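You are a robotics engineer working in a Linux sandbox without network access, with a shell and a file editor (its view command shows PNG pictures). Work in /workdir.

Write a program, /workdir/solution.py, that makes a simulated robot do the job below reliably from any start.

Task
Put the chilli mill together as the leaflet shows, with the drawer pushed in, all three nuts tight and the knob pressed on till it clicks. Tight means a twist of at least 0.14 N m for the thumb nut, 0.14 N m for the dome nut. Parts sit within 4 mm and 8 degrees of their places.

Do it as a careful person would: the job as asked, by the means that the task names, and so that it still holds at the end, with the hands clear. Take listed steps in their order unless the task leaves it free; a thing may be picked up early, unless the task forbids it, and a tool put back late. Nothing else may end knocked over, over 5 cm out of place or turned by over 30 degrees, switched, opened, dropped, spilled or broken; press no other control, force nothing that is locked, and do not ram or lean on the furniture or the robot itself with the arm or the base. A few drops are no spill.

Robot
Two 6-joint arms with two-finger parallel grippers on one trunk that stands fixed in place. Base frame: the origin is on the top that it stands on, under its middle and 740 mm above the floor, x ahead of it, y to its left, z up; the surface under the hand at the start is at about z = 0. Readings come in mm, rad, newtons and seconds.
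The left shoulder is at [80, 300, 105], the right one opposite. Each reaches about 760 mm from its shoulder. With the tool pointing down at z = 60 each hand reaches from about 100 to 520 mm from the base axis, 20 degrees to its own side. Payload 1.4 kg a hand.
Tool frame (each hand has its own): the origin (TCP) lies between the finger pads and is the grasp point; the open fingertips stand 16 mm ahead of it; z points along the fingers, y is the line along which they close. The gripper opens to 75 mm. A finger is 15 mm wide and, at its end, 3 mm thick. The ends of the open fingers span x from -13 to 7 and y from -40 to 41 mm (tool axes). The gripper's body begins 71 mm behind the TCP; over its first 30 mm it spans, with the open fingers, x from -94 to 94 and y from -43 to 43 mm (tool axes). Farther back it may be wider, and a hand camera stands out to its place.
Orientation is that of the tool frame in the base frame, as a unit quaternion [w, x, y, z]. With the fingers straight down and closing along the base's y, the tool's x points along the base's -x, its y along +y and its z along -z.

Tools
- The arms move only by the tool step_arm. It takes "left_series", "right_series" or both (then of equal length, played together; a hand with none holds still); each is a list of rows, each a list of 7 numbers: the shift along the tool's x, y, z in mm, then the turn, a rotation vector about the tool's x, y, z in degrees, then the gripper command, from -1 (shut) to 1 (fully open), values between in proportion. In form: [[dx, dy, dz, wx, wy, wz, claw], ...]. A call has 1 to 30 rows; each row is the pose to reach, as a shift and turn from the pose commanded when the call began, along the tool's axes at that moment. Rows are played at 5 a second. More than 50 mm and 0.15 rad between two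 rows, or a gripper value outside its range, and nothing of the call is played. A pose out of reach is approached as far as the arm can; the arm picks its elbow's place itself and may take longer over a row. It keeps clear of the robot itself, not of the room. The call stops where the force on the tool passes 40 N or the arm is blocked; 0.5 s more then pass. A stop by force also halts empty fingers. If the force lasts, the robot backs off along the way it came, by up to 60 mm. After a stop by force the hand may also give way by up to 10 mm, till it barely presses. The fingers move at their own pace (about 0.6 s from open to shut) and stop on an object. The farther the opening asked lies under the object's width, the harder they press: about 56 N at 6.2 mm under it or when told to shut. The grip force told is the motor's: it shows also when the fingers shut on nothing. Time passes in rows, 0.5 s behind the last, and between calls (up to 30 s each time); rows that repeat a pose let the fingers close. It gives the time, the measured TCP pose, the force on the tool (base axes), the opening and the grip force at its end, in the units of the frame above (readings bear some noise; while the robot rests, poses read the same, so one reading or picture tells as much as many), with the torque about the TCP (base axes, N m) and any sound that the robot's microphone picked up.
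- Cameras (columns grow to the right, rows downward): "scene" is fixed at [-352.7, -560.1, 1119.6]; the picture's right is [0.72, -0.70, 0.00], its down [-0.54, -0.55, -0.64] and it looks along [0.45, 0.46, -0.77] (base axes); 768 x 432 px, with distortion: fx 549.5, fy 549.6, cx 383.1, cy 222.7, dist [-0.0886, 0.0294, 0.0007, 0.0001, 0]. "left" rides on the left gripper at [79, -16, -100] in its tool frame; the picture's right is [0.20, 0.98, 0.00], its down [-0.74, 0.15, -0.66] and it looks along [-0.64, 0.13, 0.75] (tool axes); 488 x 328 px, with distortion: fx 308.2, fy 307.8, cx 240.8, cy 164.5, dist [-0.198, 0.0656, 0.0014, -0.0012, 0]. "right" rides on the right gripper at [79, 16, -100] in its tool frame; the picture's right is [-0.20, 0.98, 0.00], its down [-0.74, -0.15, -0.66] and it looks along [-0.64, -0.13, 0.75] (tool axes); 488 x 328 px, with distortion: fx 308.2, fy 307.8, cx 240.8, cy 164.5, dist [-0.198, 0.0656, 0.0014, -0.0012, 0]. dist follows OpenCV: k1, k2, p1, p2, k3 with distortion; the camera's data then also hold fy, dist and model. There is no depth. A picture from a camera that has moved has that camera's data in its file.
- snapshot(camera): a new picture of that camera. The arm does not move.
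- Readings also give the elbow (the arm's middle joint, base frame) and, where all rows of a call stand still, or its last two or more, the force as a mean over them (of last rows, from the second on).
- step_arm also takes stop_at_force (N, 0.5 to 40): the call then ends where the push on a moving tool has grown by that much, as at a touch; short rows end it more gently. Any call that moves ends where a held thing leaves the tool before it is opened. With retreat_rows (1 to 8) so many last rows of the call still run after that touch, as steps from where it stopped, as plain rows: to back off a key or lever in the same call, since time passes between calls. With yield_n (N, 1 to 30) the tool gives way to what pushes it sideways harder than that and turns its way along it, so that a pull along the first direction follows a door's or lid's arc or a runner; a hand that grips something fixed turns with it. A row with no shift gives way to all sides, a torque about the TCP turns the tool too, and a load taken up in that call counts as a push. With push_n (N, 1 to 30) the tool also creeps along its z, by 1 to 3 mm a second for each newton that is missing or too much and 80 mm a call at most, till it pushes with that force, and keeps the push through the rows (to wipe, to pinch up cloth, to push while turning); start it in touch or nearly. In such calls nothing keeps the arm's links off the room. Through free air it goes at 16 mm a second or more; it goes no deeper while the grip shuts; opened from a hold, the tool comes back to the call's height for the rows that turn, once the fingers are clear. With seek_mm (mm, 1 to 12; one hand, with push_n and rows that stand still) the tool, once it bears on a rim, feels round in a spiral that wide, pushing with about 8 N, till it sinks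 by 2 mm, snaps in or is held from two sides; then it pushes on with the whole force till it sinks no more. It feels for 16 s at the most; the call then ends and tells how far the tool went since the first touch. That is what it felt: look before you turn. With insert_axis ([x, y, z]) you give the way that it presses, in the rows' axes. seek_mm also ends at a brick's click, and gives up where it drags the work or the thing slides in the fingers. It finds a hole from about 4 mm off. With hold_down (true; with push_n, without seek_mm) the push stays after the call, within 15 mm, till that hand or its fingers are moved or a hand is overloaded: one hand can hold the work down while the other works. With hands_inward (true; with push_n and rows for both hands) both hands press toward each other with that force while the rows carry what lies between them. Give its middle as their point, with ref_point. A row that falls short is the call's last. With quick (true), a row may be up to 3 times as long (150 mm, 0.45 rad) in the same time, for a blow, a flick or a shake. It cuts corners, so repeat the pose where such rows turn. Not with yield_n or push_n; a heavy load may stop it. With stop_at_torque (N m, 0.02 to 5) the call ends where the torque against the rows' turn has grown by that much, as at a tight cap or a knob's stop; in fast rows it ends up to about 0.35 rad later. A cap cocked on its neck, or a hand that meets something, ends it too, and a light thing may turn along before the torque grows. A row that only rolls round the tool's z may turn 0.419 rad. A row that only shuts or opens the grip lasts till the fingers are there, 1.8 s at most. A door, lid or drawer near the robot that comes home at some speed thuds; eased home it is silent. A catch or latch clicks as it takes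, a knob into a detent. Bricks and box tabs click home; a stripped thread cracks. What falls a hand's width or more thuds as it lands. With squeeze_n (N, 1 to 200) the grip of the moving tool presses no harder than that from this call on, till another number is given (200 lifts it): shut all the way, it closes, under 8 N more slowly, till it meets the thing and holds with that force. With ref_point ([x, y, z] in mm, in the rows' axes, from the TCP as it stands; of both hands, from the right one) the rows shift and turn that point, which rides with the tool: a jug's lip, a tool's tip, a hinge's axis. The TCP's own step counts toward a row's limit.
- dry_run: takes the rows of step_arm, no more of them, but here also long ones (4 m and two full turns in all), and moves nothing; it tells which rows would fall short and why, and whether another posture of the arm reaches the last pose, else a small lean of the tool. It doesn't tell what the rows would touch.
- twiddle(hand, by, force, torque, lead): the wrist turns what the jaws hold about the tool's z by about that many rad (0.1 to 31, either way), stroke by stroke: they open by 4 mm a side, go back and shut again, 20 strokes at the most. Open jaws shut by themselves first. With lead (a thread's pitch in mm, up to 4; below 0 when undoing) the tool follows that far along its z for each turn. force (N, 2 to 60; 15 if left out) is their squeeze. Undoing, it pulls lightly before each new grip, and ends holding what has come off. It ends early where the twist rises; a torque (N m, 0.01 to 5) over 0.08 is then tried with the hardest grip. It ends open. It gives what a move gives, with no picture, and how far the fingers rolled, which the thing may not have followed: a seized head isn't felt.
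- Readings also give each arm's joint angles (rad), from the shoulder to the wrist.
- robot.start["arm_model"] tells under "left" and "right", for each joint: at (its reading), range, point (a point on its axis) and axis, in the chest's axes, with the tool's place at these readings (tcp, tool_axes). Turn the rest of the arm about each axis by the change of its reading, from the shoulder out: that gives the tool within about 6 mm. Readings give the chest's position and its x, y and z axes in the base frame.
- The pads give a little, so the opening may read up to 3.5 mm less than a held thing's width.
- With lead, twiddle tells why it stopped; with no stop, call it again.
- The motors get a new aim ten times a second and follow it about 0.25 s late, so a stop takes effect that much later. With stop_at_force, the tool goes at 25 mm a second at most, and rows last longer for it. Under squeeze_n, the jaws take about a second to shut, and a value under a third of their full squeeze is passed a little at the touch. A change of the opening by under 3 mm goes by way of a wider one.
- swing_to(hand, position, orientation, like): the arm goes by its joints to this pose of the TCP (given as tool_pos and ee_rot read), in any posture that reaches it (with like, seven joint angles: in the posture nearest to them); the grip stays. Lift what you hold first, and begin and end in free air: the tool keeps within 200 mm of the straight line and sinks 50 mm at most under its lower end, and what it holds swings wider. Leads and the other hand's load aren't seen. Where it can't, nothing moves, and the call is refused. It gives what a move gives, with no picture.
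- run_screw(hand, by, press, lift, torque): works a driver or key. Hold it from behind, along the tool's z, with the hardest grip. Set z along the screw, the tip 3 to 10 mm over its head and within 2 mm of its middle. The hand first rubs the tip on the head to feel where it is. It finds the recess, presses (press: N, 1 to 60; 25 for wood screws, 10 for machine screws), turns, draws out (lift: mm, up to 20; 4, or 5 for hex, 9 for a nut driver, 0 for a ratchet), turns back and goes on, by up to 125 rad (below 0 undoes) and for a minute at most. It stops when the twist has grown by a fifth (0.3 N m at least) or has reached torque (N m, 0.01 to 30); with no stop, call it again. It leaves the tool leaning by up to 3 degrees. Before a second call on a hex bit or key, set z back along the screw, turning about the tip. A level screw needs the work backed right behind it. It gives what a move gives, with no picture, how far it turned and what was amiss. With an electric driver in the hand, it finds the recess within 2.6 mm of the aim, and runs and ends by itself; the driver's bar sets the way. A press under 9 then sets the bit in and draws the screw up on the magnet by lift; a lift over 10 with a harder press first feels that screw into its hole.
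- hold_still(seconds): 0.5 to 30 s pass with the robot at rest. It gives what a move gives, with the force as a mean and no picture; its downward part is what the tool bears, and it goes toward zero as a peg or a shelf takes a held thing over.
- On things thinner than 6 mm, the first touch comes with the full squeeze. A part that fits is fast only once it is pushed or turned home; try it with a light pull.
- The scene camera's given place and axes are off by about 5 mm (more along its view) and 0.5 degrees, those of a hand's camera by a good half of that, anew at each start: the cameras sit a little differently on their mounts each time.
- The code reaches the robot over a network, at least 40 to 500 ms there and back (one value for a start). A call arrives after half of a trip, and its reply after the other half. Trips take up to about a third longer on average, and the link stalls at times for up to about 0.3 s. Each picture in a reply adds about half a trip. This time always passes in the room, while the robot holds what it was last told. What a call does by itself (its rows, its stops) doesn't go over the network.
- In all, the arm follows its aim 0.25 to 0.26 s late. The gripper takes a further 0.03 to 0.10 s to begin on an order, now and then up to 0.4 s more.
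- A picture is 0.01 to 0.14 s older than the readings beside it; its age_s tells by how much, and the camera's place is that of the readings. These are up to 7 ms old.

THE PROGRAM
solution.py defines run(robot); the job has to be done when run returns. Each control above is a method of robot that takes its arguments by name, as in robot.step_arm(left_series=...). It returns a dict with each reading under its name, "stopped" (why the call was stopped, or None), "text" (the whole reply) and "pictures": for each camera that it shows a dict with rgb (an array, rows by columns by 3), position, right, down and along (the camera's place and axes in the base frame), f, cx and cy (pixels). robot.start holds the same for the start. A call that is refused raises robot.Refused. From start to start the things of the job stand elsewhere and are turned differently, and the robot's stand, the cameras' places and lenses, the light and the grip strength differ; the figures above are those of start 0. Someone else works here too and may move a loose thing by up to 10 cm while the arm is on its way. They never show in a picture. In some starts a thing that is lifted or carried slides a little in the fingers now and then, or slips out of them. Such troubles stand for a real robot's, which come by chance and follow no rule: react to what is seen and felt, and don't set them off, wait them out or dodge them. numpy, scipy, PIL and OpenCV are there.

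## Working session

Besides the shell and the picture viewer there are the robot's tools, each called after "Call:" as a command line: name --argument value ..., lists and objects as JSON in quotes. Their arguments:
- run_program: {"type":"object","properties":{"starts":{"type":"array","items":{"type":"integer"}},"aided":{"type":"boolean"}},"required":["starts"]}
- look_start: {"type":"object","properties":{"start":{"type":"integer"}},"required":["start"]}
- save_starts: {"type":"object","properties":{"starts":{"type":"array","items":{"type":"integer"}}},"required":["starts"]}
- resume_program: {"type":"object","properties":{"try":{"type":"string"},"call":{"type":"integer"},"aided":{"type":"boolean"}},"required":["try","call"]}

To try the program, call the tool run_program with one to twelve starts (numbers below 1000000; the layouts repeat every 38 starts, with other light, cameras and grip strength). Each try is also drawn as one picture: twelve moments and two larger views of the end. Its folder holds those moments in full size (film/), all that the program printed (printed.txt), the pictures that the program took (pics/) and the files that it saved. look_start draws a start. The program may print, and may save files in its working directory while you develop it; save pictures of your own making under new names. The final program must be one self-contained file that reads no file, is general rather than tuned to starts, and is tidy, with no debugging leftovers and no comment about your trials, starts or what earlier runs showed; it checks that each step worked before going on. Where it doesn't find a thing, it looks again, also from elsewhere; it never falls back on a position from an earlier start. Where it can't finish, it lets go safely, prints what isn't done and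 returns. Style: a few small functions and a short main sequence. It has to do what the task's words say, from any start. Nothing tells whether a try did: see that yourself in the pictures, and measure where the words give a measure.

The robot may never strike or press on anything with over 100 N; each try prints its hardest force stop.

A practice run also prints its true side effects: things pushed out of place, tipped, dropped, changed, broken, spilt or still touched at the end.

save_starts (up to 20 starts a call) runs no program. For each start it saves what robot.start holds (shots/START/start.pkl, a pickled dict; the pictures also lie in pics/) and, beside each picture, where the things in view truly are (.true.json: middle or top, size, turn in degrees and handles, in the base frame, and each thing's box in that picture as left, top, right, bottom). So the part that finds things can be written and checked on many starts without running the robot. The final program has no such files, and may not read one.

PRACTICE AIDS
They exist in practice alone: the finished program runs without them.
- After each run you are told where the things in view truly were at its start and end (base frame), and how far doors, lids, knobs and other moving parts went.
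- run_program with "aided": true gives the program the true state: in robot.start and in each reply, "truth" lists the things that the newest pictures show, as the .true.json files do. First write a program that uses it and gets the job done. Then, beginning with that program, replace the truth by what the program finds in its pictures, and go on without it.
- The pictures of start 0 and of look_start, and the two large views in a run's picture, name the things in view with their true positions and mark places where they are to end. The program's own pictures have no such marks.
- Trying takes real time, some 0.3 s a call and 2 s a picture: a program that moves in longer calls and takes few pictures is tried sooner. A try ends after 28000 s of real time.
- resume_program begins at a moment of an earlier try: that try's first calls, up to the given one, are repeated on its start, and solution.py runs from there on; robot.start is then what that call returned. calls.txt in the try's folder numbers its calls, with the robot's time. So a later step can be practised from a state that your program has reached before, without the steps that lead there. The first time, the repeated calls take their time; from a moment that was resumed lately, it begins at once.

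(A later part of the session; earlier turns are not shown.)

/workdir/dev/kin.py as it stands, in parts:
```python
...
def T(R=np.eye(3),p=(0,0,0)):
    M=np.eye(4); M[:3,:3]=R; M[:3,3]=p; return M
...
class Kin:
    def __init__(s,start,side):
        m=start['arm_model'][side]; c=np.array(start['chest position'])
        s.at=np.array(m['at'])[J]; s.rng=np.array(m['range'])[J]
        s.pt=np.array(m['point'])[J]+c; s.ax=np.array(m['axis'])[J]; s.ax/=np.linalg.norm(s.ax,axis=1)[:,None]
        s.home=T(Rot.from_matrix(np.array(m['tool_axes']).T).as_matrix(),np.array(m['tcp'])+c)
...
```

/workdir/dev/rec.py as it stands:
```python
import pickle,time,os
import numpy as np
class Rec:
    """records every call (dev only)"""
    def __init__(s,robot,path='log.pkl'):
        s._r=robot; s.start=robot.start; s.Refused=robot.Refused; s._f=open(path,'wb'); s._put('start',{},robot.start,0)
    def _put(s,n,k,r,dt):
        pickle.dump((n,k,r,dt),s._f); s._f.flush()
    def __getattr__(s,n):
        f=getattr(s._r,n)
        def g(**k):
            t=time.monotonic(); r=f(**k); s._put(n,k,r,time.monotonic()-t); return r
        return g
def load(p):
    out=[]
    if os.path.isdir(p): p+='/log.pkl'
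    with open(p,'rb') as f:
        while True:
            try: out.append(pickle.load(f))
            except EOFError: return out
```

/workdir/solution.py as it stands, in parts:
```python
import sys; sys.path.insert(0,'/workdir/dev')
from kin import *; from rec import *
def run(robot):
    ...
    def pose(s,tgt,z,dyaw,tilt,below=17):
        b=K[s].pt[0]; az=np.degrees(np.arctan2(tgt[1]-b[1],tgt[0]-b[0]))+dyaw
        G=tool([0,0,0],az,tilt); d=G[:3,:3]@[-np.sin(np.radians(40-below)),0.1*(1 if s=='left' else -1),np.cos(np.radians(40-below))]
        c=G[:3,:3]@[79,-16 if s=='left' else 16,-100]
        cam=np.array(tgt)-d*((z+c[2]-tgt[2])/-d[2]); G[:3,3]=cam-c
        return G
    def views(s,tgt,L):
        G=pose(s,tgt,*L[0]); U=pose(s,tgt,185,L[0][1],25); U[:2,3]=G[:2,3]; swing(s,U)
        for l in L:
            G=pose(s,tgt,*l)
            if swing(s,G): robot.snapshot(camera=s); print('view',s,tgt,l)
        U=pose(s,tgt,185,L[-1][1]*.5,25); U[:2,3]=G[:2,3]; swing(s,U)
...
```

View /tmp/a0.png

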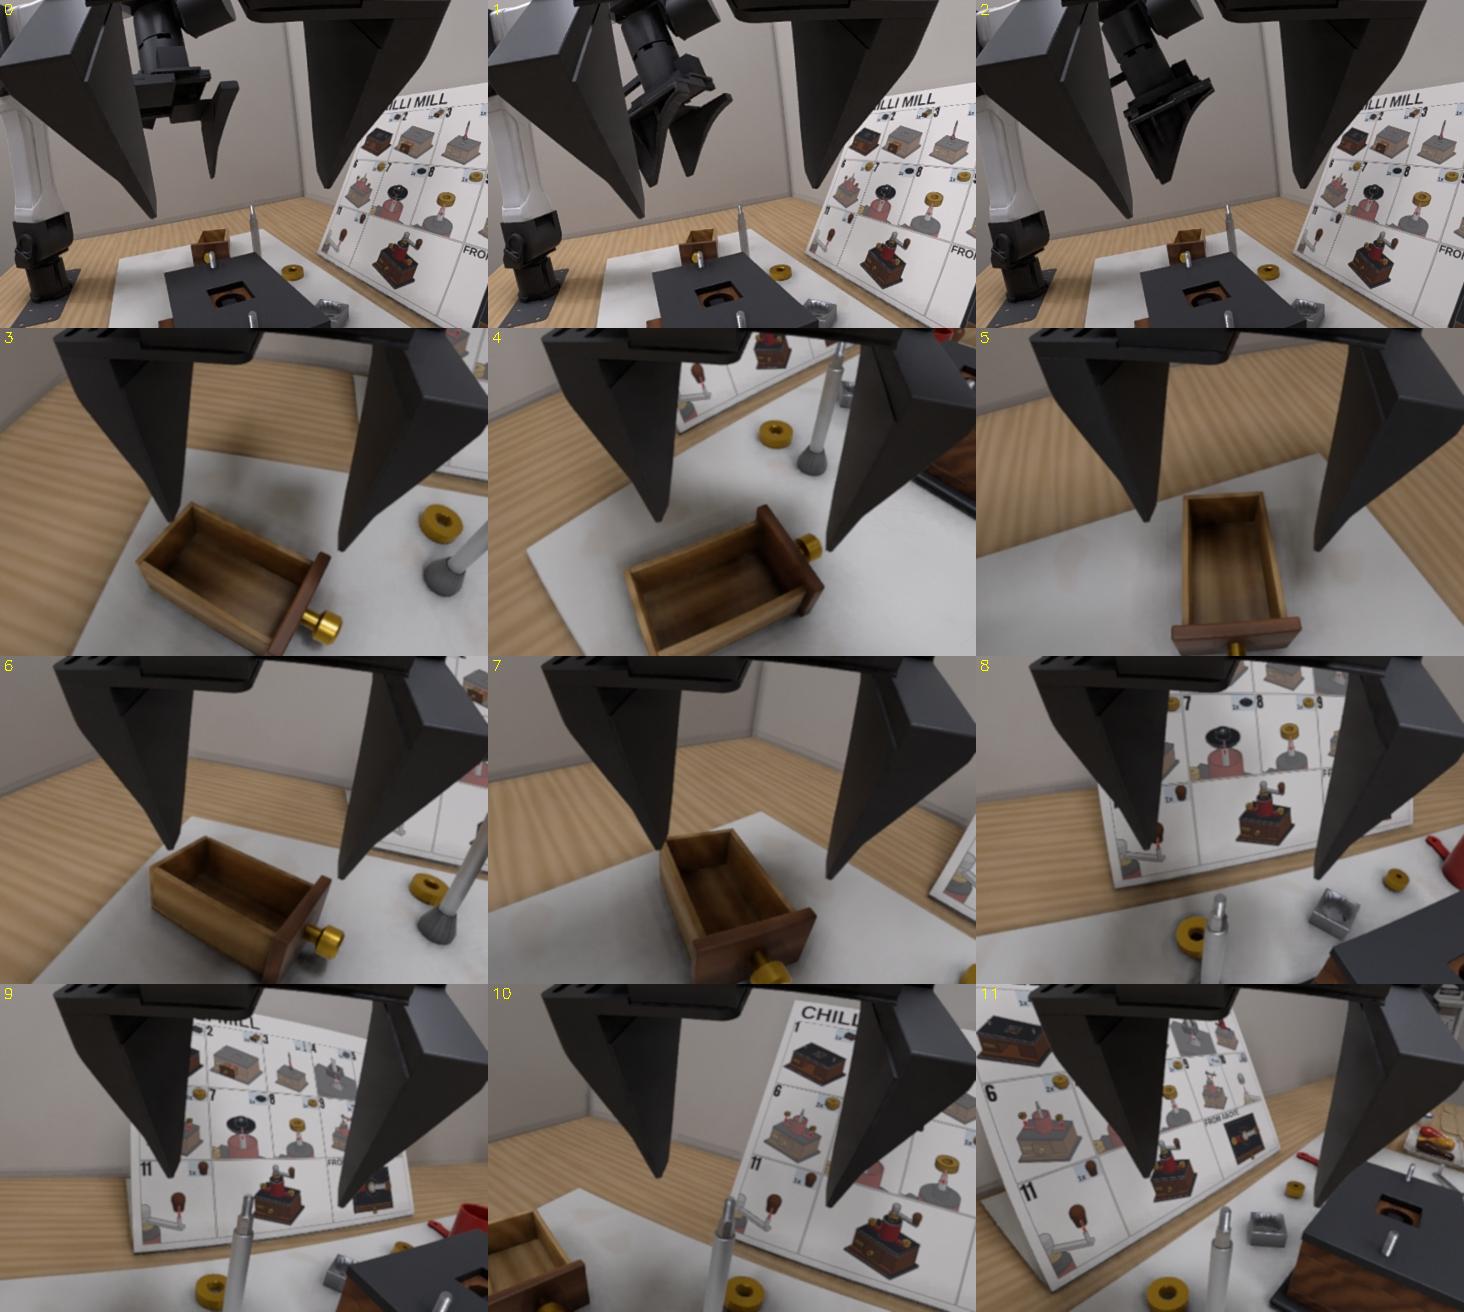

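View /tmp/a1.png

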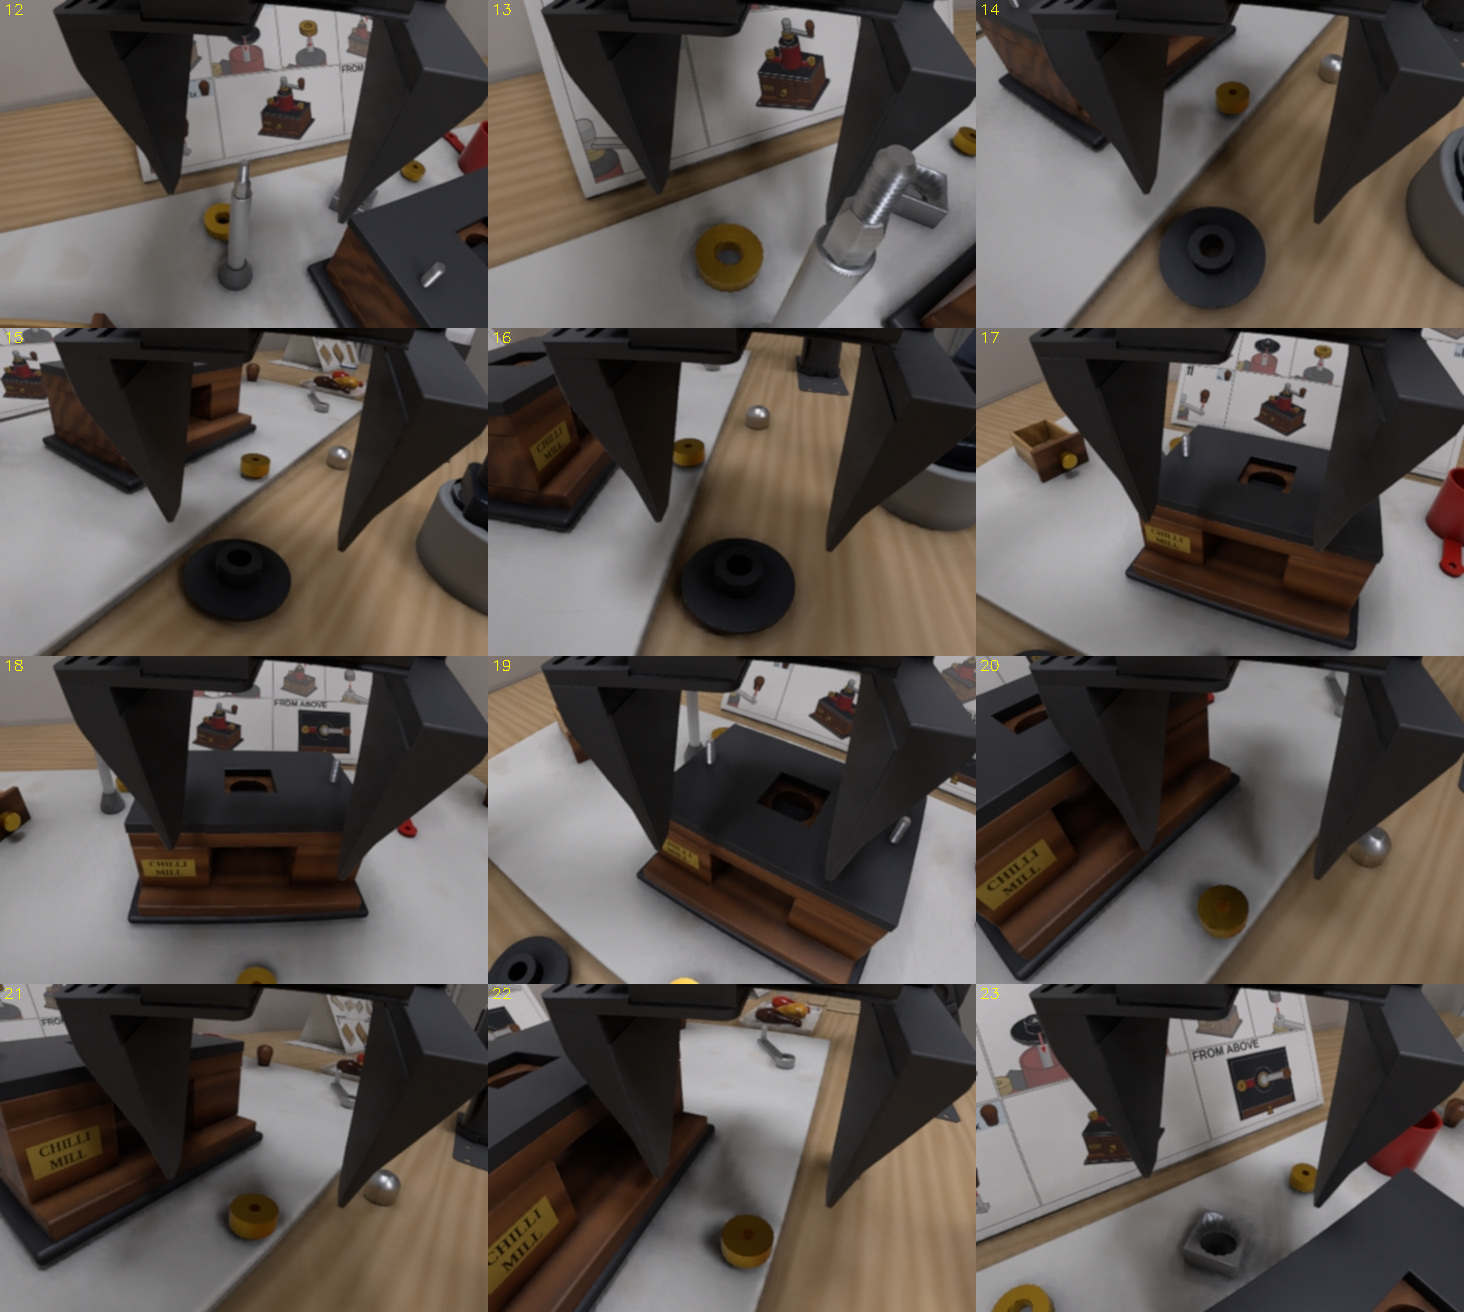

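View /tmp/a2.png

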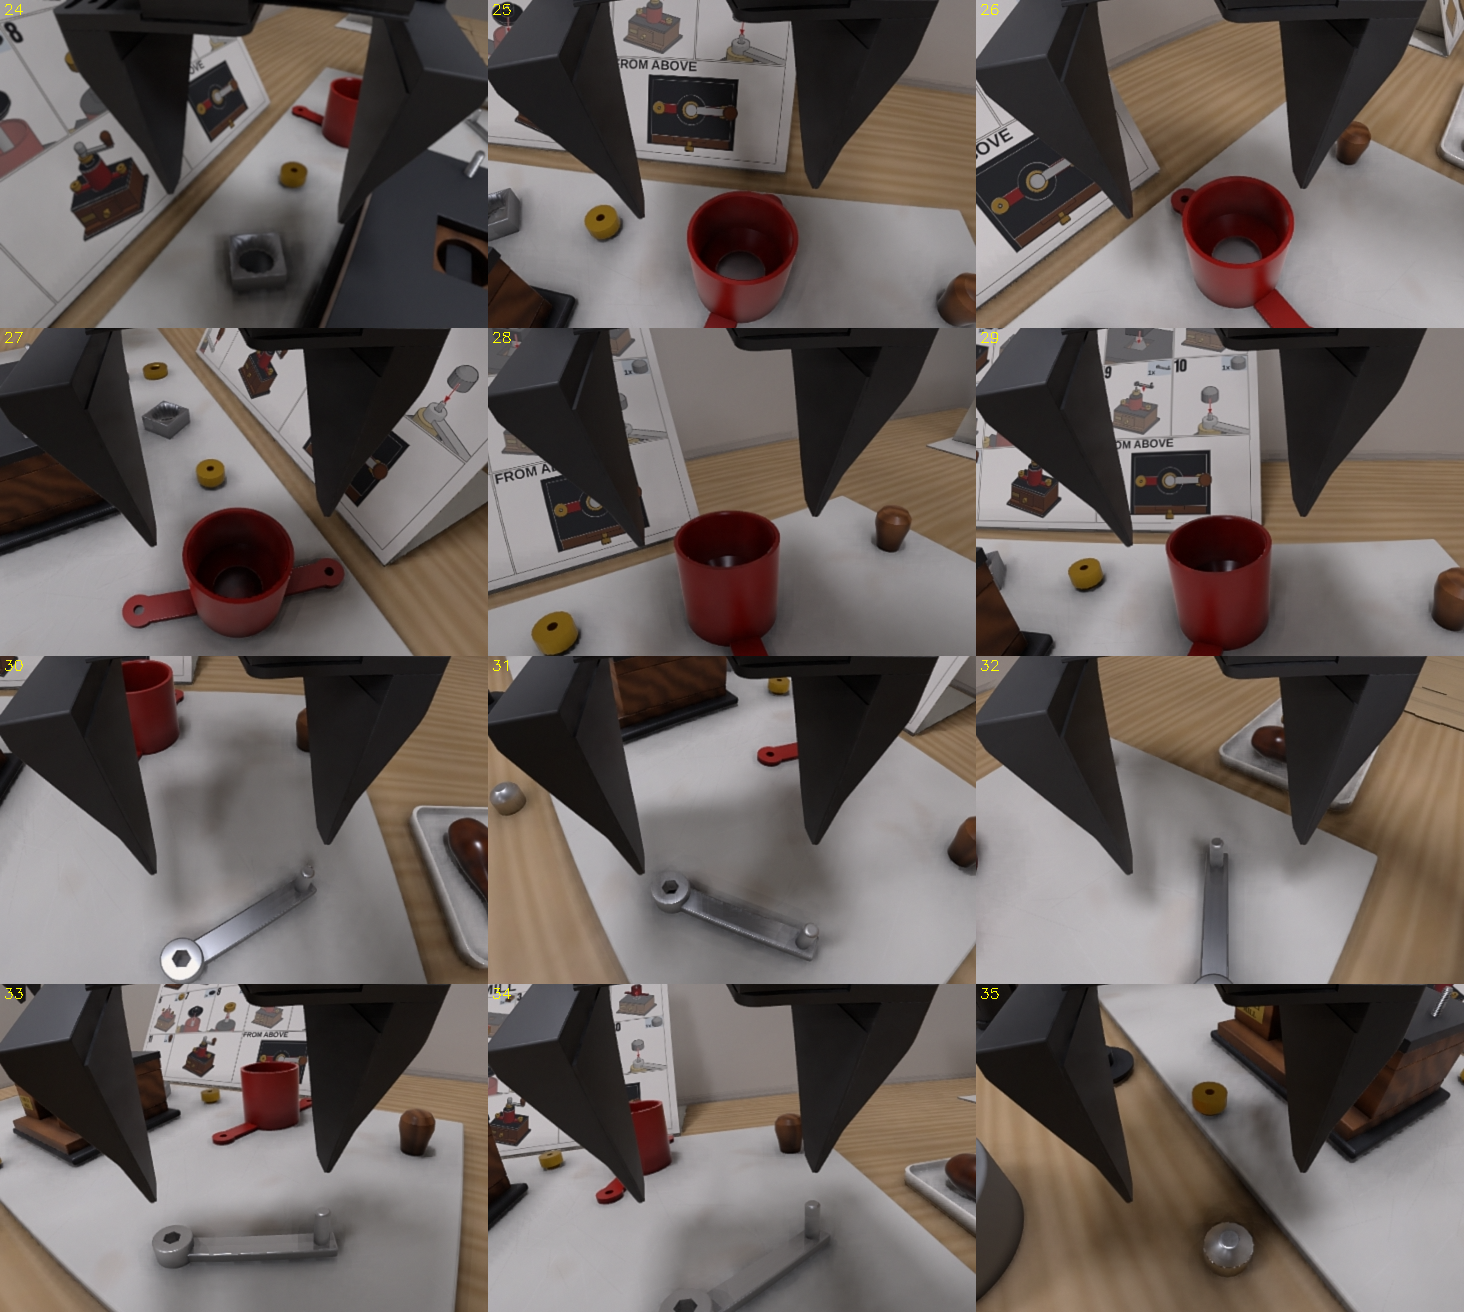

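View /tmp/a3.png

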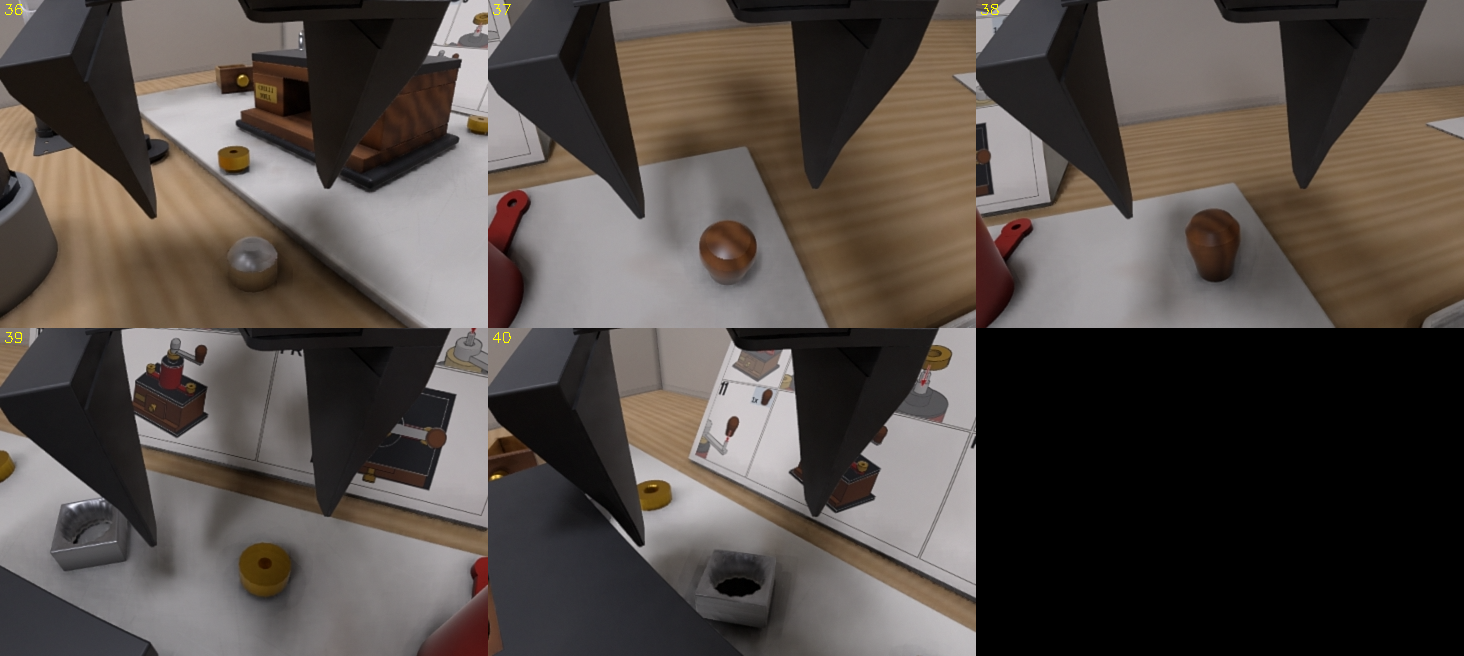

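```bash
cd /workdir; cat > dev/eng.py <<'E'
import numpy as np, cv2
from kin import *
def unit(v): return v/np.maximum(np.linalg.norm(v,axis=-1,keepdims=True),1e-9)
def apply(M,p): return p@M[:3,:3].T+M[:3,3]
def lathe(profile,at=(0,0,0),n=32,phase=0.):
    a=(np.arange(n)+phase)*2*np.pi/n; k=1.003 if n>8 else 1/np.cos(np.pi/n)
    return np.array([np.c_[k*r*np.cos(a),k*r*np.sin(a),np.full(n,z)] for r,z in profile])+at
def rects(rows):
    return np.array([[(x0,y0,z),(x1,y0,z),(x1,y1,z),(x0,y1,z)] for x0,x1,y0,y1,z in rows],float)
def box(x0,x1,y0,y1,z0,z1):
    x,y=(x0+x1)/2,(y0+y1)/2
    return rects([(x,x,y,y,z0),(x0,x1,y0,y1,z0),(x0,x1,y0,y1,z1),(x,x,y,y,z1)])
def along_x(s): return s[...,[2,0,1]]
class Shape:
    def __init__(s,*solids,step=2.,counts=None):
        Q=[];E=[]
        for r in solids:
            nx=np.roll(r,-1,1); q=np.stack([r[:-1],nx[:-1],nx[1:],r[1:]],2)
            n=unit(np.cross(q[:,:,2]-q[:,:,0],q[:,:,3]-q[:,:,1]))
            Q.append(q.reshape(-1,4,3))
            E.append(np.stack([r[:-1],r[1:],n,np.roll(n,1,1)],2).reshape(-1,4,3))
            E.append(np.stack([r[1:-1],nx[1:-1],n[:-1],n[1:]],2).reshape(-1,4,3))
        s.quads=np.concatenate(Q); a,b,n1,n2=np.concatenate(E).transpose(1,0,2)
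        if counts is None:
            counts=np.ceil(np.linalg.norm(b-a,axis=1)/step-1e-3).astype(int)*((n1*n2).sum(1)<0.9999)
        s.counts=counts
        i=np.repeat(np.arange(len(a)),counts); t=(np.arange(len(i))-(np.cumsum(counts)-counts)[i]+.5)/counts[i]
        s.p=a[i]+t[:,None]*(b-a)[i]; s.t=unit(b-a)[i]; s.n1=n1[i]; s.n2=n2[i]; s.crease=(s.n1*s.n2).sum(1)<0.8
    def outline(s,eye):
        v=unit(eye-s.p); f1=(s.n1*v).sum(1); f2=(s.n2*v).sum(1)
        rim=(f1>0)!=(f2>0)
        i=np.flatnonzero(rim|(s.crease&(f1>0.05)&(f2>0.05)))
        return i[~hidden(s.p[i]-eye,s.quads-eye)],rim
def hidden(p,quads,gap=0.7):
    """p, quads relative to the eye"""
    n=np.cross(quads[:,2]-quads[:,0],quads[:,3]-quads[:,1]); d=(n*quads[:,0]).sum(1)
    f=d<-1e-6; quads,n,d=quads[f],n[f],d[f]
    r=np.linalg.norm(p,axis=1); u=p/r[:,None]
    hit=(u@n.T)*(r-gap)[:,None]<d
    for k in range(4): hit&=u@np.cross(quads[:,k],quads[:,(k+1)%4]).T<=1e-9
    return hit.any(1)
class View:
    def __init__(s,pic):
        s.rgb=np.ascontiguousarray(pic['rgb']); s.f=np.array([pic['f'],pic['fy']]); s.c=np.array([pic['cx'],pic['cy']]); s.dist=np.array(pic['dist'],float)
        s.pose=T(Rot.from_matrix(np.c_[pic['right'],pic['down'],pic['along']]).as_matrix(),pic['position'])
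        s.img=cv2.GaussianBlur(s.rgb.astype(np.float32),(0,0),0.6)
        s.size=np.array(s.rgb.shape[1::-1])
    def project(s,p):
        xy=p[...,:2]/np.maximum(p[...,2:],1.); x,y=xy[...,0],xy[...,1]; r=np.minimum(x*x+y*y,2.); k1,k2,p1,p2,k3=s.dist
        g=1+r*(k1+r*(k2+r*k3))
        return np.stack([x*g+2*p1*x*y+p2*(r+2*x*x),y*g+2*p2*x*y+p1*(r+2*y*y)],-1)*s.f+s.c
    def ray(s,uv):
        K=np.array([[s.f[0],0,s.c[0]],[0,s.f[1],s.c[1]],[0,0,1]])
        xy=cv2.undistortPointsIter(np.array(uv,float).reshape(-1,1,2),K,s.dist,None,None,(3,30,1e-9))[:,0]
        return np.c_[xy,np.ones(len(xy))]
    def inside(s,uv,m=3): return ((uv>m)&(uv<s.size-1-m)).all(-1)
    def sample(s,uv,img=None):
        return cv2.remap(s.img if img is None else img,uv.astype(np.float32),None,cv2.INTER_CUBIC,borderMode=cv2.BORDER_REPLICATE)
    def edges(s,uv,nrm,reach):
        """strength of the edge along each normal"""
        off=np.arange(-reach-1,reach+1.01,.5); tan=nrm[:,::-1]*[1,-1]
        c=sum(s.sample(uv[:,None]+off[:,None]*nrm[:,None]+k*tan[:,None]) for k in(-1,0,1))/3
        g=np.linalg.norm(c[:,2:]-c[:,:-2],axis=2); lum=c[:,1:-1].mean(2)
        off=off[1:-1]; a,b,d=g[:,:-2],g[:,1:-1],g[:,2:]
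        peak=(b>=a)&(b>d)
        pos=off[1:-1]+np.clip(.25*(a-d)/np.minimum(a-2*b+d,-1e-6),-.25,.25)
        return pos,np.where(peak,b/np.sqrt(lum[:,1:-1]+15),0)
E
cat > /tmp/t.py <<'E'
import sys,glob; sys.path.insert(0,'/workdir/dev')
from rec import *; from mont import *; from eng import *
L=load('/workdir/runs/005_start3')
P=[list(r['pictures'].values())[0] for n,k,r,dt in L if n=='snapshot']
def zoom(i,x0,y0,w,h,k):
    im=P[i]['rgb'][::-1,::-1,::-1][y0:y0+h,x0:x0+w].astype(float)
    im=(255*(im/255)**0.6).astype(np.uint8)
    im=cv2.resize(im,None,fx=k,fy=k,interpolation=cv2.INTER_CUBIC)
    for x in range(-(-x0//20)*20,x0+w,20): cv2.putText(im,str(x),(int((x-x0+.5)*k)-12,12),0,.4,(0,255,255)); cv2.line(im,(int((x-x0+.5)*k),14),(int((x-x0+.5)*k),22),(0,255,255))
    for y in range(-(-y0//20)*20,y0+h,20): cv2.putText(im,str(y),(0,int((y-y0+.5)*k)+4),0,.4,(0,255,255)); cv2.line(im,(26,int((y-y0+.5)*k)),(34,int((y-y0+.5)*k)),(0,255,255))
    return im
cv2.imwrite('/tmp/a.png',np.vstack([zoom(17,130,85,300,243,4),zoom(36,200,20,288,180,4.1667)[:,:1200]]))
E
python3 /tmp/t.py
```

```text
(no output)
```

View /tmp/a.png

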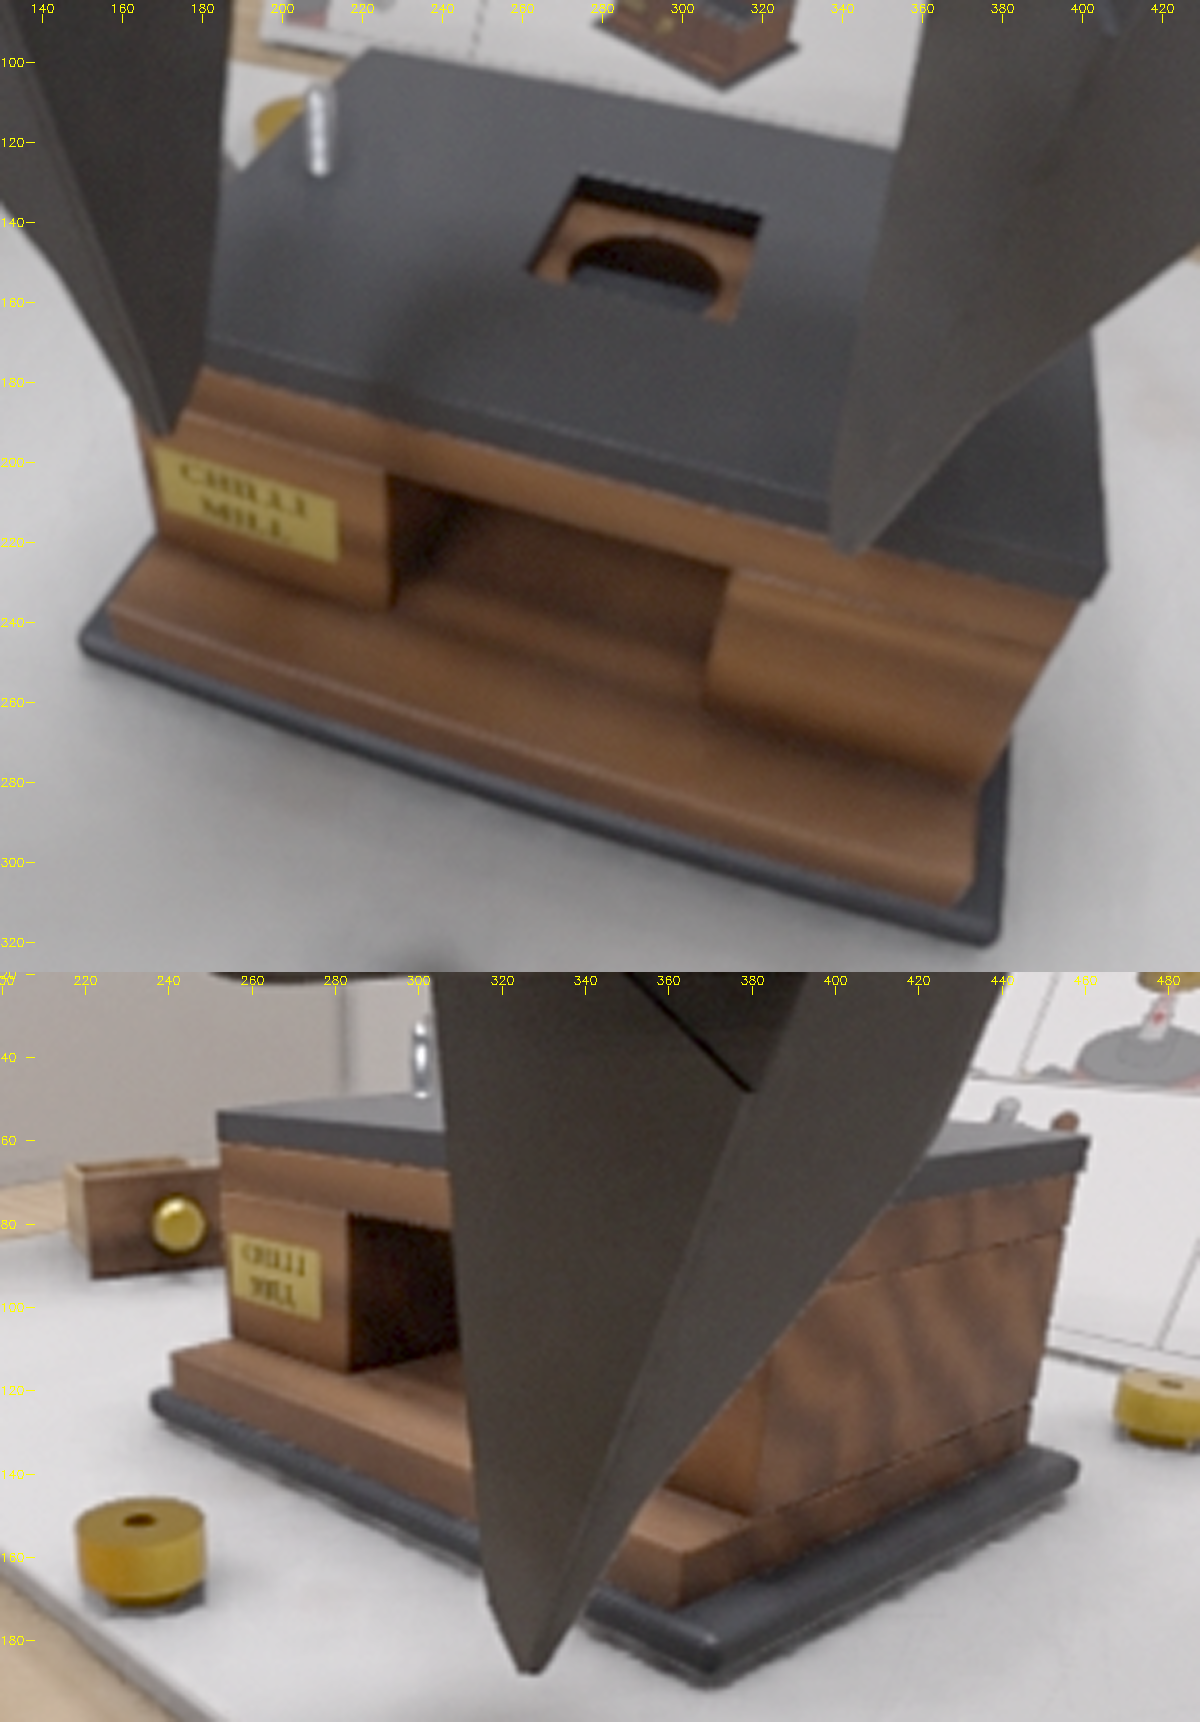

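```bash
cd /workdir; cat > /tmp/t.py <<'E'
import sys,glob; sys.path.insert(0,'/workdir/dev')
from rec import *; from mont import *; from eng import *
from scipy.optimize import least_squares
np.set_printoptions(precision=2,suppress=True,linewidth=160)
L=load('/workdir/runs/005_start3')
P=[View(list(r['pictures'].values())[0]) for n,k,r,dt in L if n=='snapshot']
par=dict(tx0=-45,tx1=65,ty=85,tz=88,tz0=82,px=10,pw=18.5,oy=28,oz0=28,oz1=66,bx0=-44,bx1=64,by=84,lx=-65,pz=16,sy=66,sz=108)
def pts(p):
    g=dict(zip(par,p)); e=lambda s:eval(s,{},g)
    A=[(e(s),((x+.5)/4+129.5,(y+.5)/4+84.5)) for s,x,y in[('tx1,ty,tz',372,46),('tx0,-ty,tz',1107,568),('tx0,-ty,tz0',1092,601),('px+pw,pw,tz',580,174),('px+pw,-pw,tz',762,214),('px-pw,pw,tz',527,268),('px-pw,-pw,tz',735,323),('px+pw,pw,tz0',582,200),('px,sy,tz',319,170),('px,sy,sz',318,92),
     ('bx0,oy,oz1',388,473),('bx0,-oy,oz1',729,568),('bx0,oy,oz0',391,610),('bx0,-oy,oz0',704,710),('lx,by,oz0',108,609),('lx,-by,oz0',971,878),('lx,-by,pz',950,907),('bx0,by,oz0',158,537),('bx0,-by,oz0',978,783),('-69.3,89.3,13',80,645),('-69.3,-89.3,13',992,940)]]
    B=[(e(s),((x+.5)/4.1667+199.5,(y-972+.5)/4.1667+19.5)) for s,x,y in[('tx0,ty,tz',218,1111),('tx0,ty,tz0',220,1141),('tx1,-ty,tz',1088,1138),('tx1,-ty,tz0',1084,1168),('bx0,oy,oz1',349,1213),('bx0,oy,oz0',351,1371),('lx,by,oz0',171,1354),('lx,by,pz',173,1388),('lx,-by,oz0',681,1551),('lx,-by,pz',680,1607),('bx0,by,oz0',232,1338),('bx0,-by,oz0',752,1518),('bx1,-by,tz0',1075,1173),('bx1,-by,pz',1027,1443),('-69.3,89.3,13',150,1403),('-69.3,-89.3,13',712,1666),('69.3,-89.3,13',1078,1470)]]
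    return A,B
def res(x):
    out=[]
    for k,(S,v) in enumerate(zip(pts(x[12:]),(P[17],P[36]))):
        C=v.pose@T(rot(x[6*k:6*k+3]/100),x[6*k+3:6*k+6])
        uv=v.project(apply(inv(C),np.array([s[0] for s in S])+[310,10,0]))
        out.append((uv-([487,327]-np.array([s[1] for s in S]))).ravel())
    return np.concatenate(out+[(x[12:]-list(par.values()))*.01])
r=least_squares(res,np.r_[np.zeros(12),list(par.values())])
print(r.x[:12],dict(zip(par,r.x[12:].round(1).tolist())),r.fun)
E
python3 /tmp/t.py
```

```text
[ 0.38  1.19 -1.06  4.03 -4.57  0.33 -1.52 -1.67 -2.49  6.05 -4.    5.24] {'tx0': -49.4, 'tx1': 61.2, 'ty': 80.9, 'tz': 86.9, 'tz0': 80.1, 'px': 5.9, 'pw': 18.4, 'oy': 29.5, 'oz0': 29.7, 'oz1': 67.4, 'bx0': -49.5, 'bx1': 59.6, 'by': 79.8, 'lx': -68.4, 'pz': 19.3, 'sy': 67.4, 'sz': 103.9} [ 0.44 -0.05  0.1  -0.26  0.52  0.35 -0.62  0.27 -0.64  0.44  0.21 -1.11  0.96  0.6   0.57 -0.38 -0.35  0.48  0.24 -0.01 -0.04  0.22 -1.87 -0.24 -0.02 -0.86
  1.23  0.89 -0.09  0.84  0.17 -0.08 -0.24 -0.04 -0.21 -0.07  0.01  0.01 -0.14 -0.35 -0.18 -0.63 -0.02 -0.59  0.14  0.05 -0.45  0.2  -0.05 -0.48 -0.19 -0.47
 -0.2  -1.42  0.39  1.17  0.27 -0.   -0.41  0.27  0.97  0.01  0.26  0.61  0.05 -0.62 -0.21  0.73  0.42  0.13 -0.49 -0.11 -0.52  0.63  0.14 -0.16 -0.04 -0.04
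 -0.04 -0.01 -0.02 -0.04 -0.    0.02  0.02  0.01 -0.05 -0.04 -0.04 -0.03  0.03  0.01 -0.04]
```

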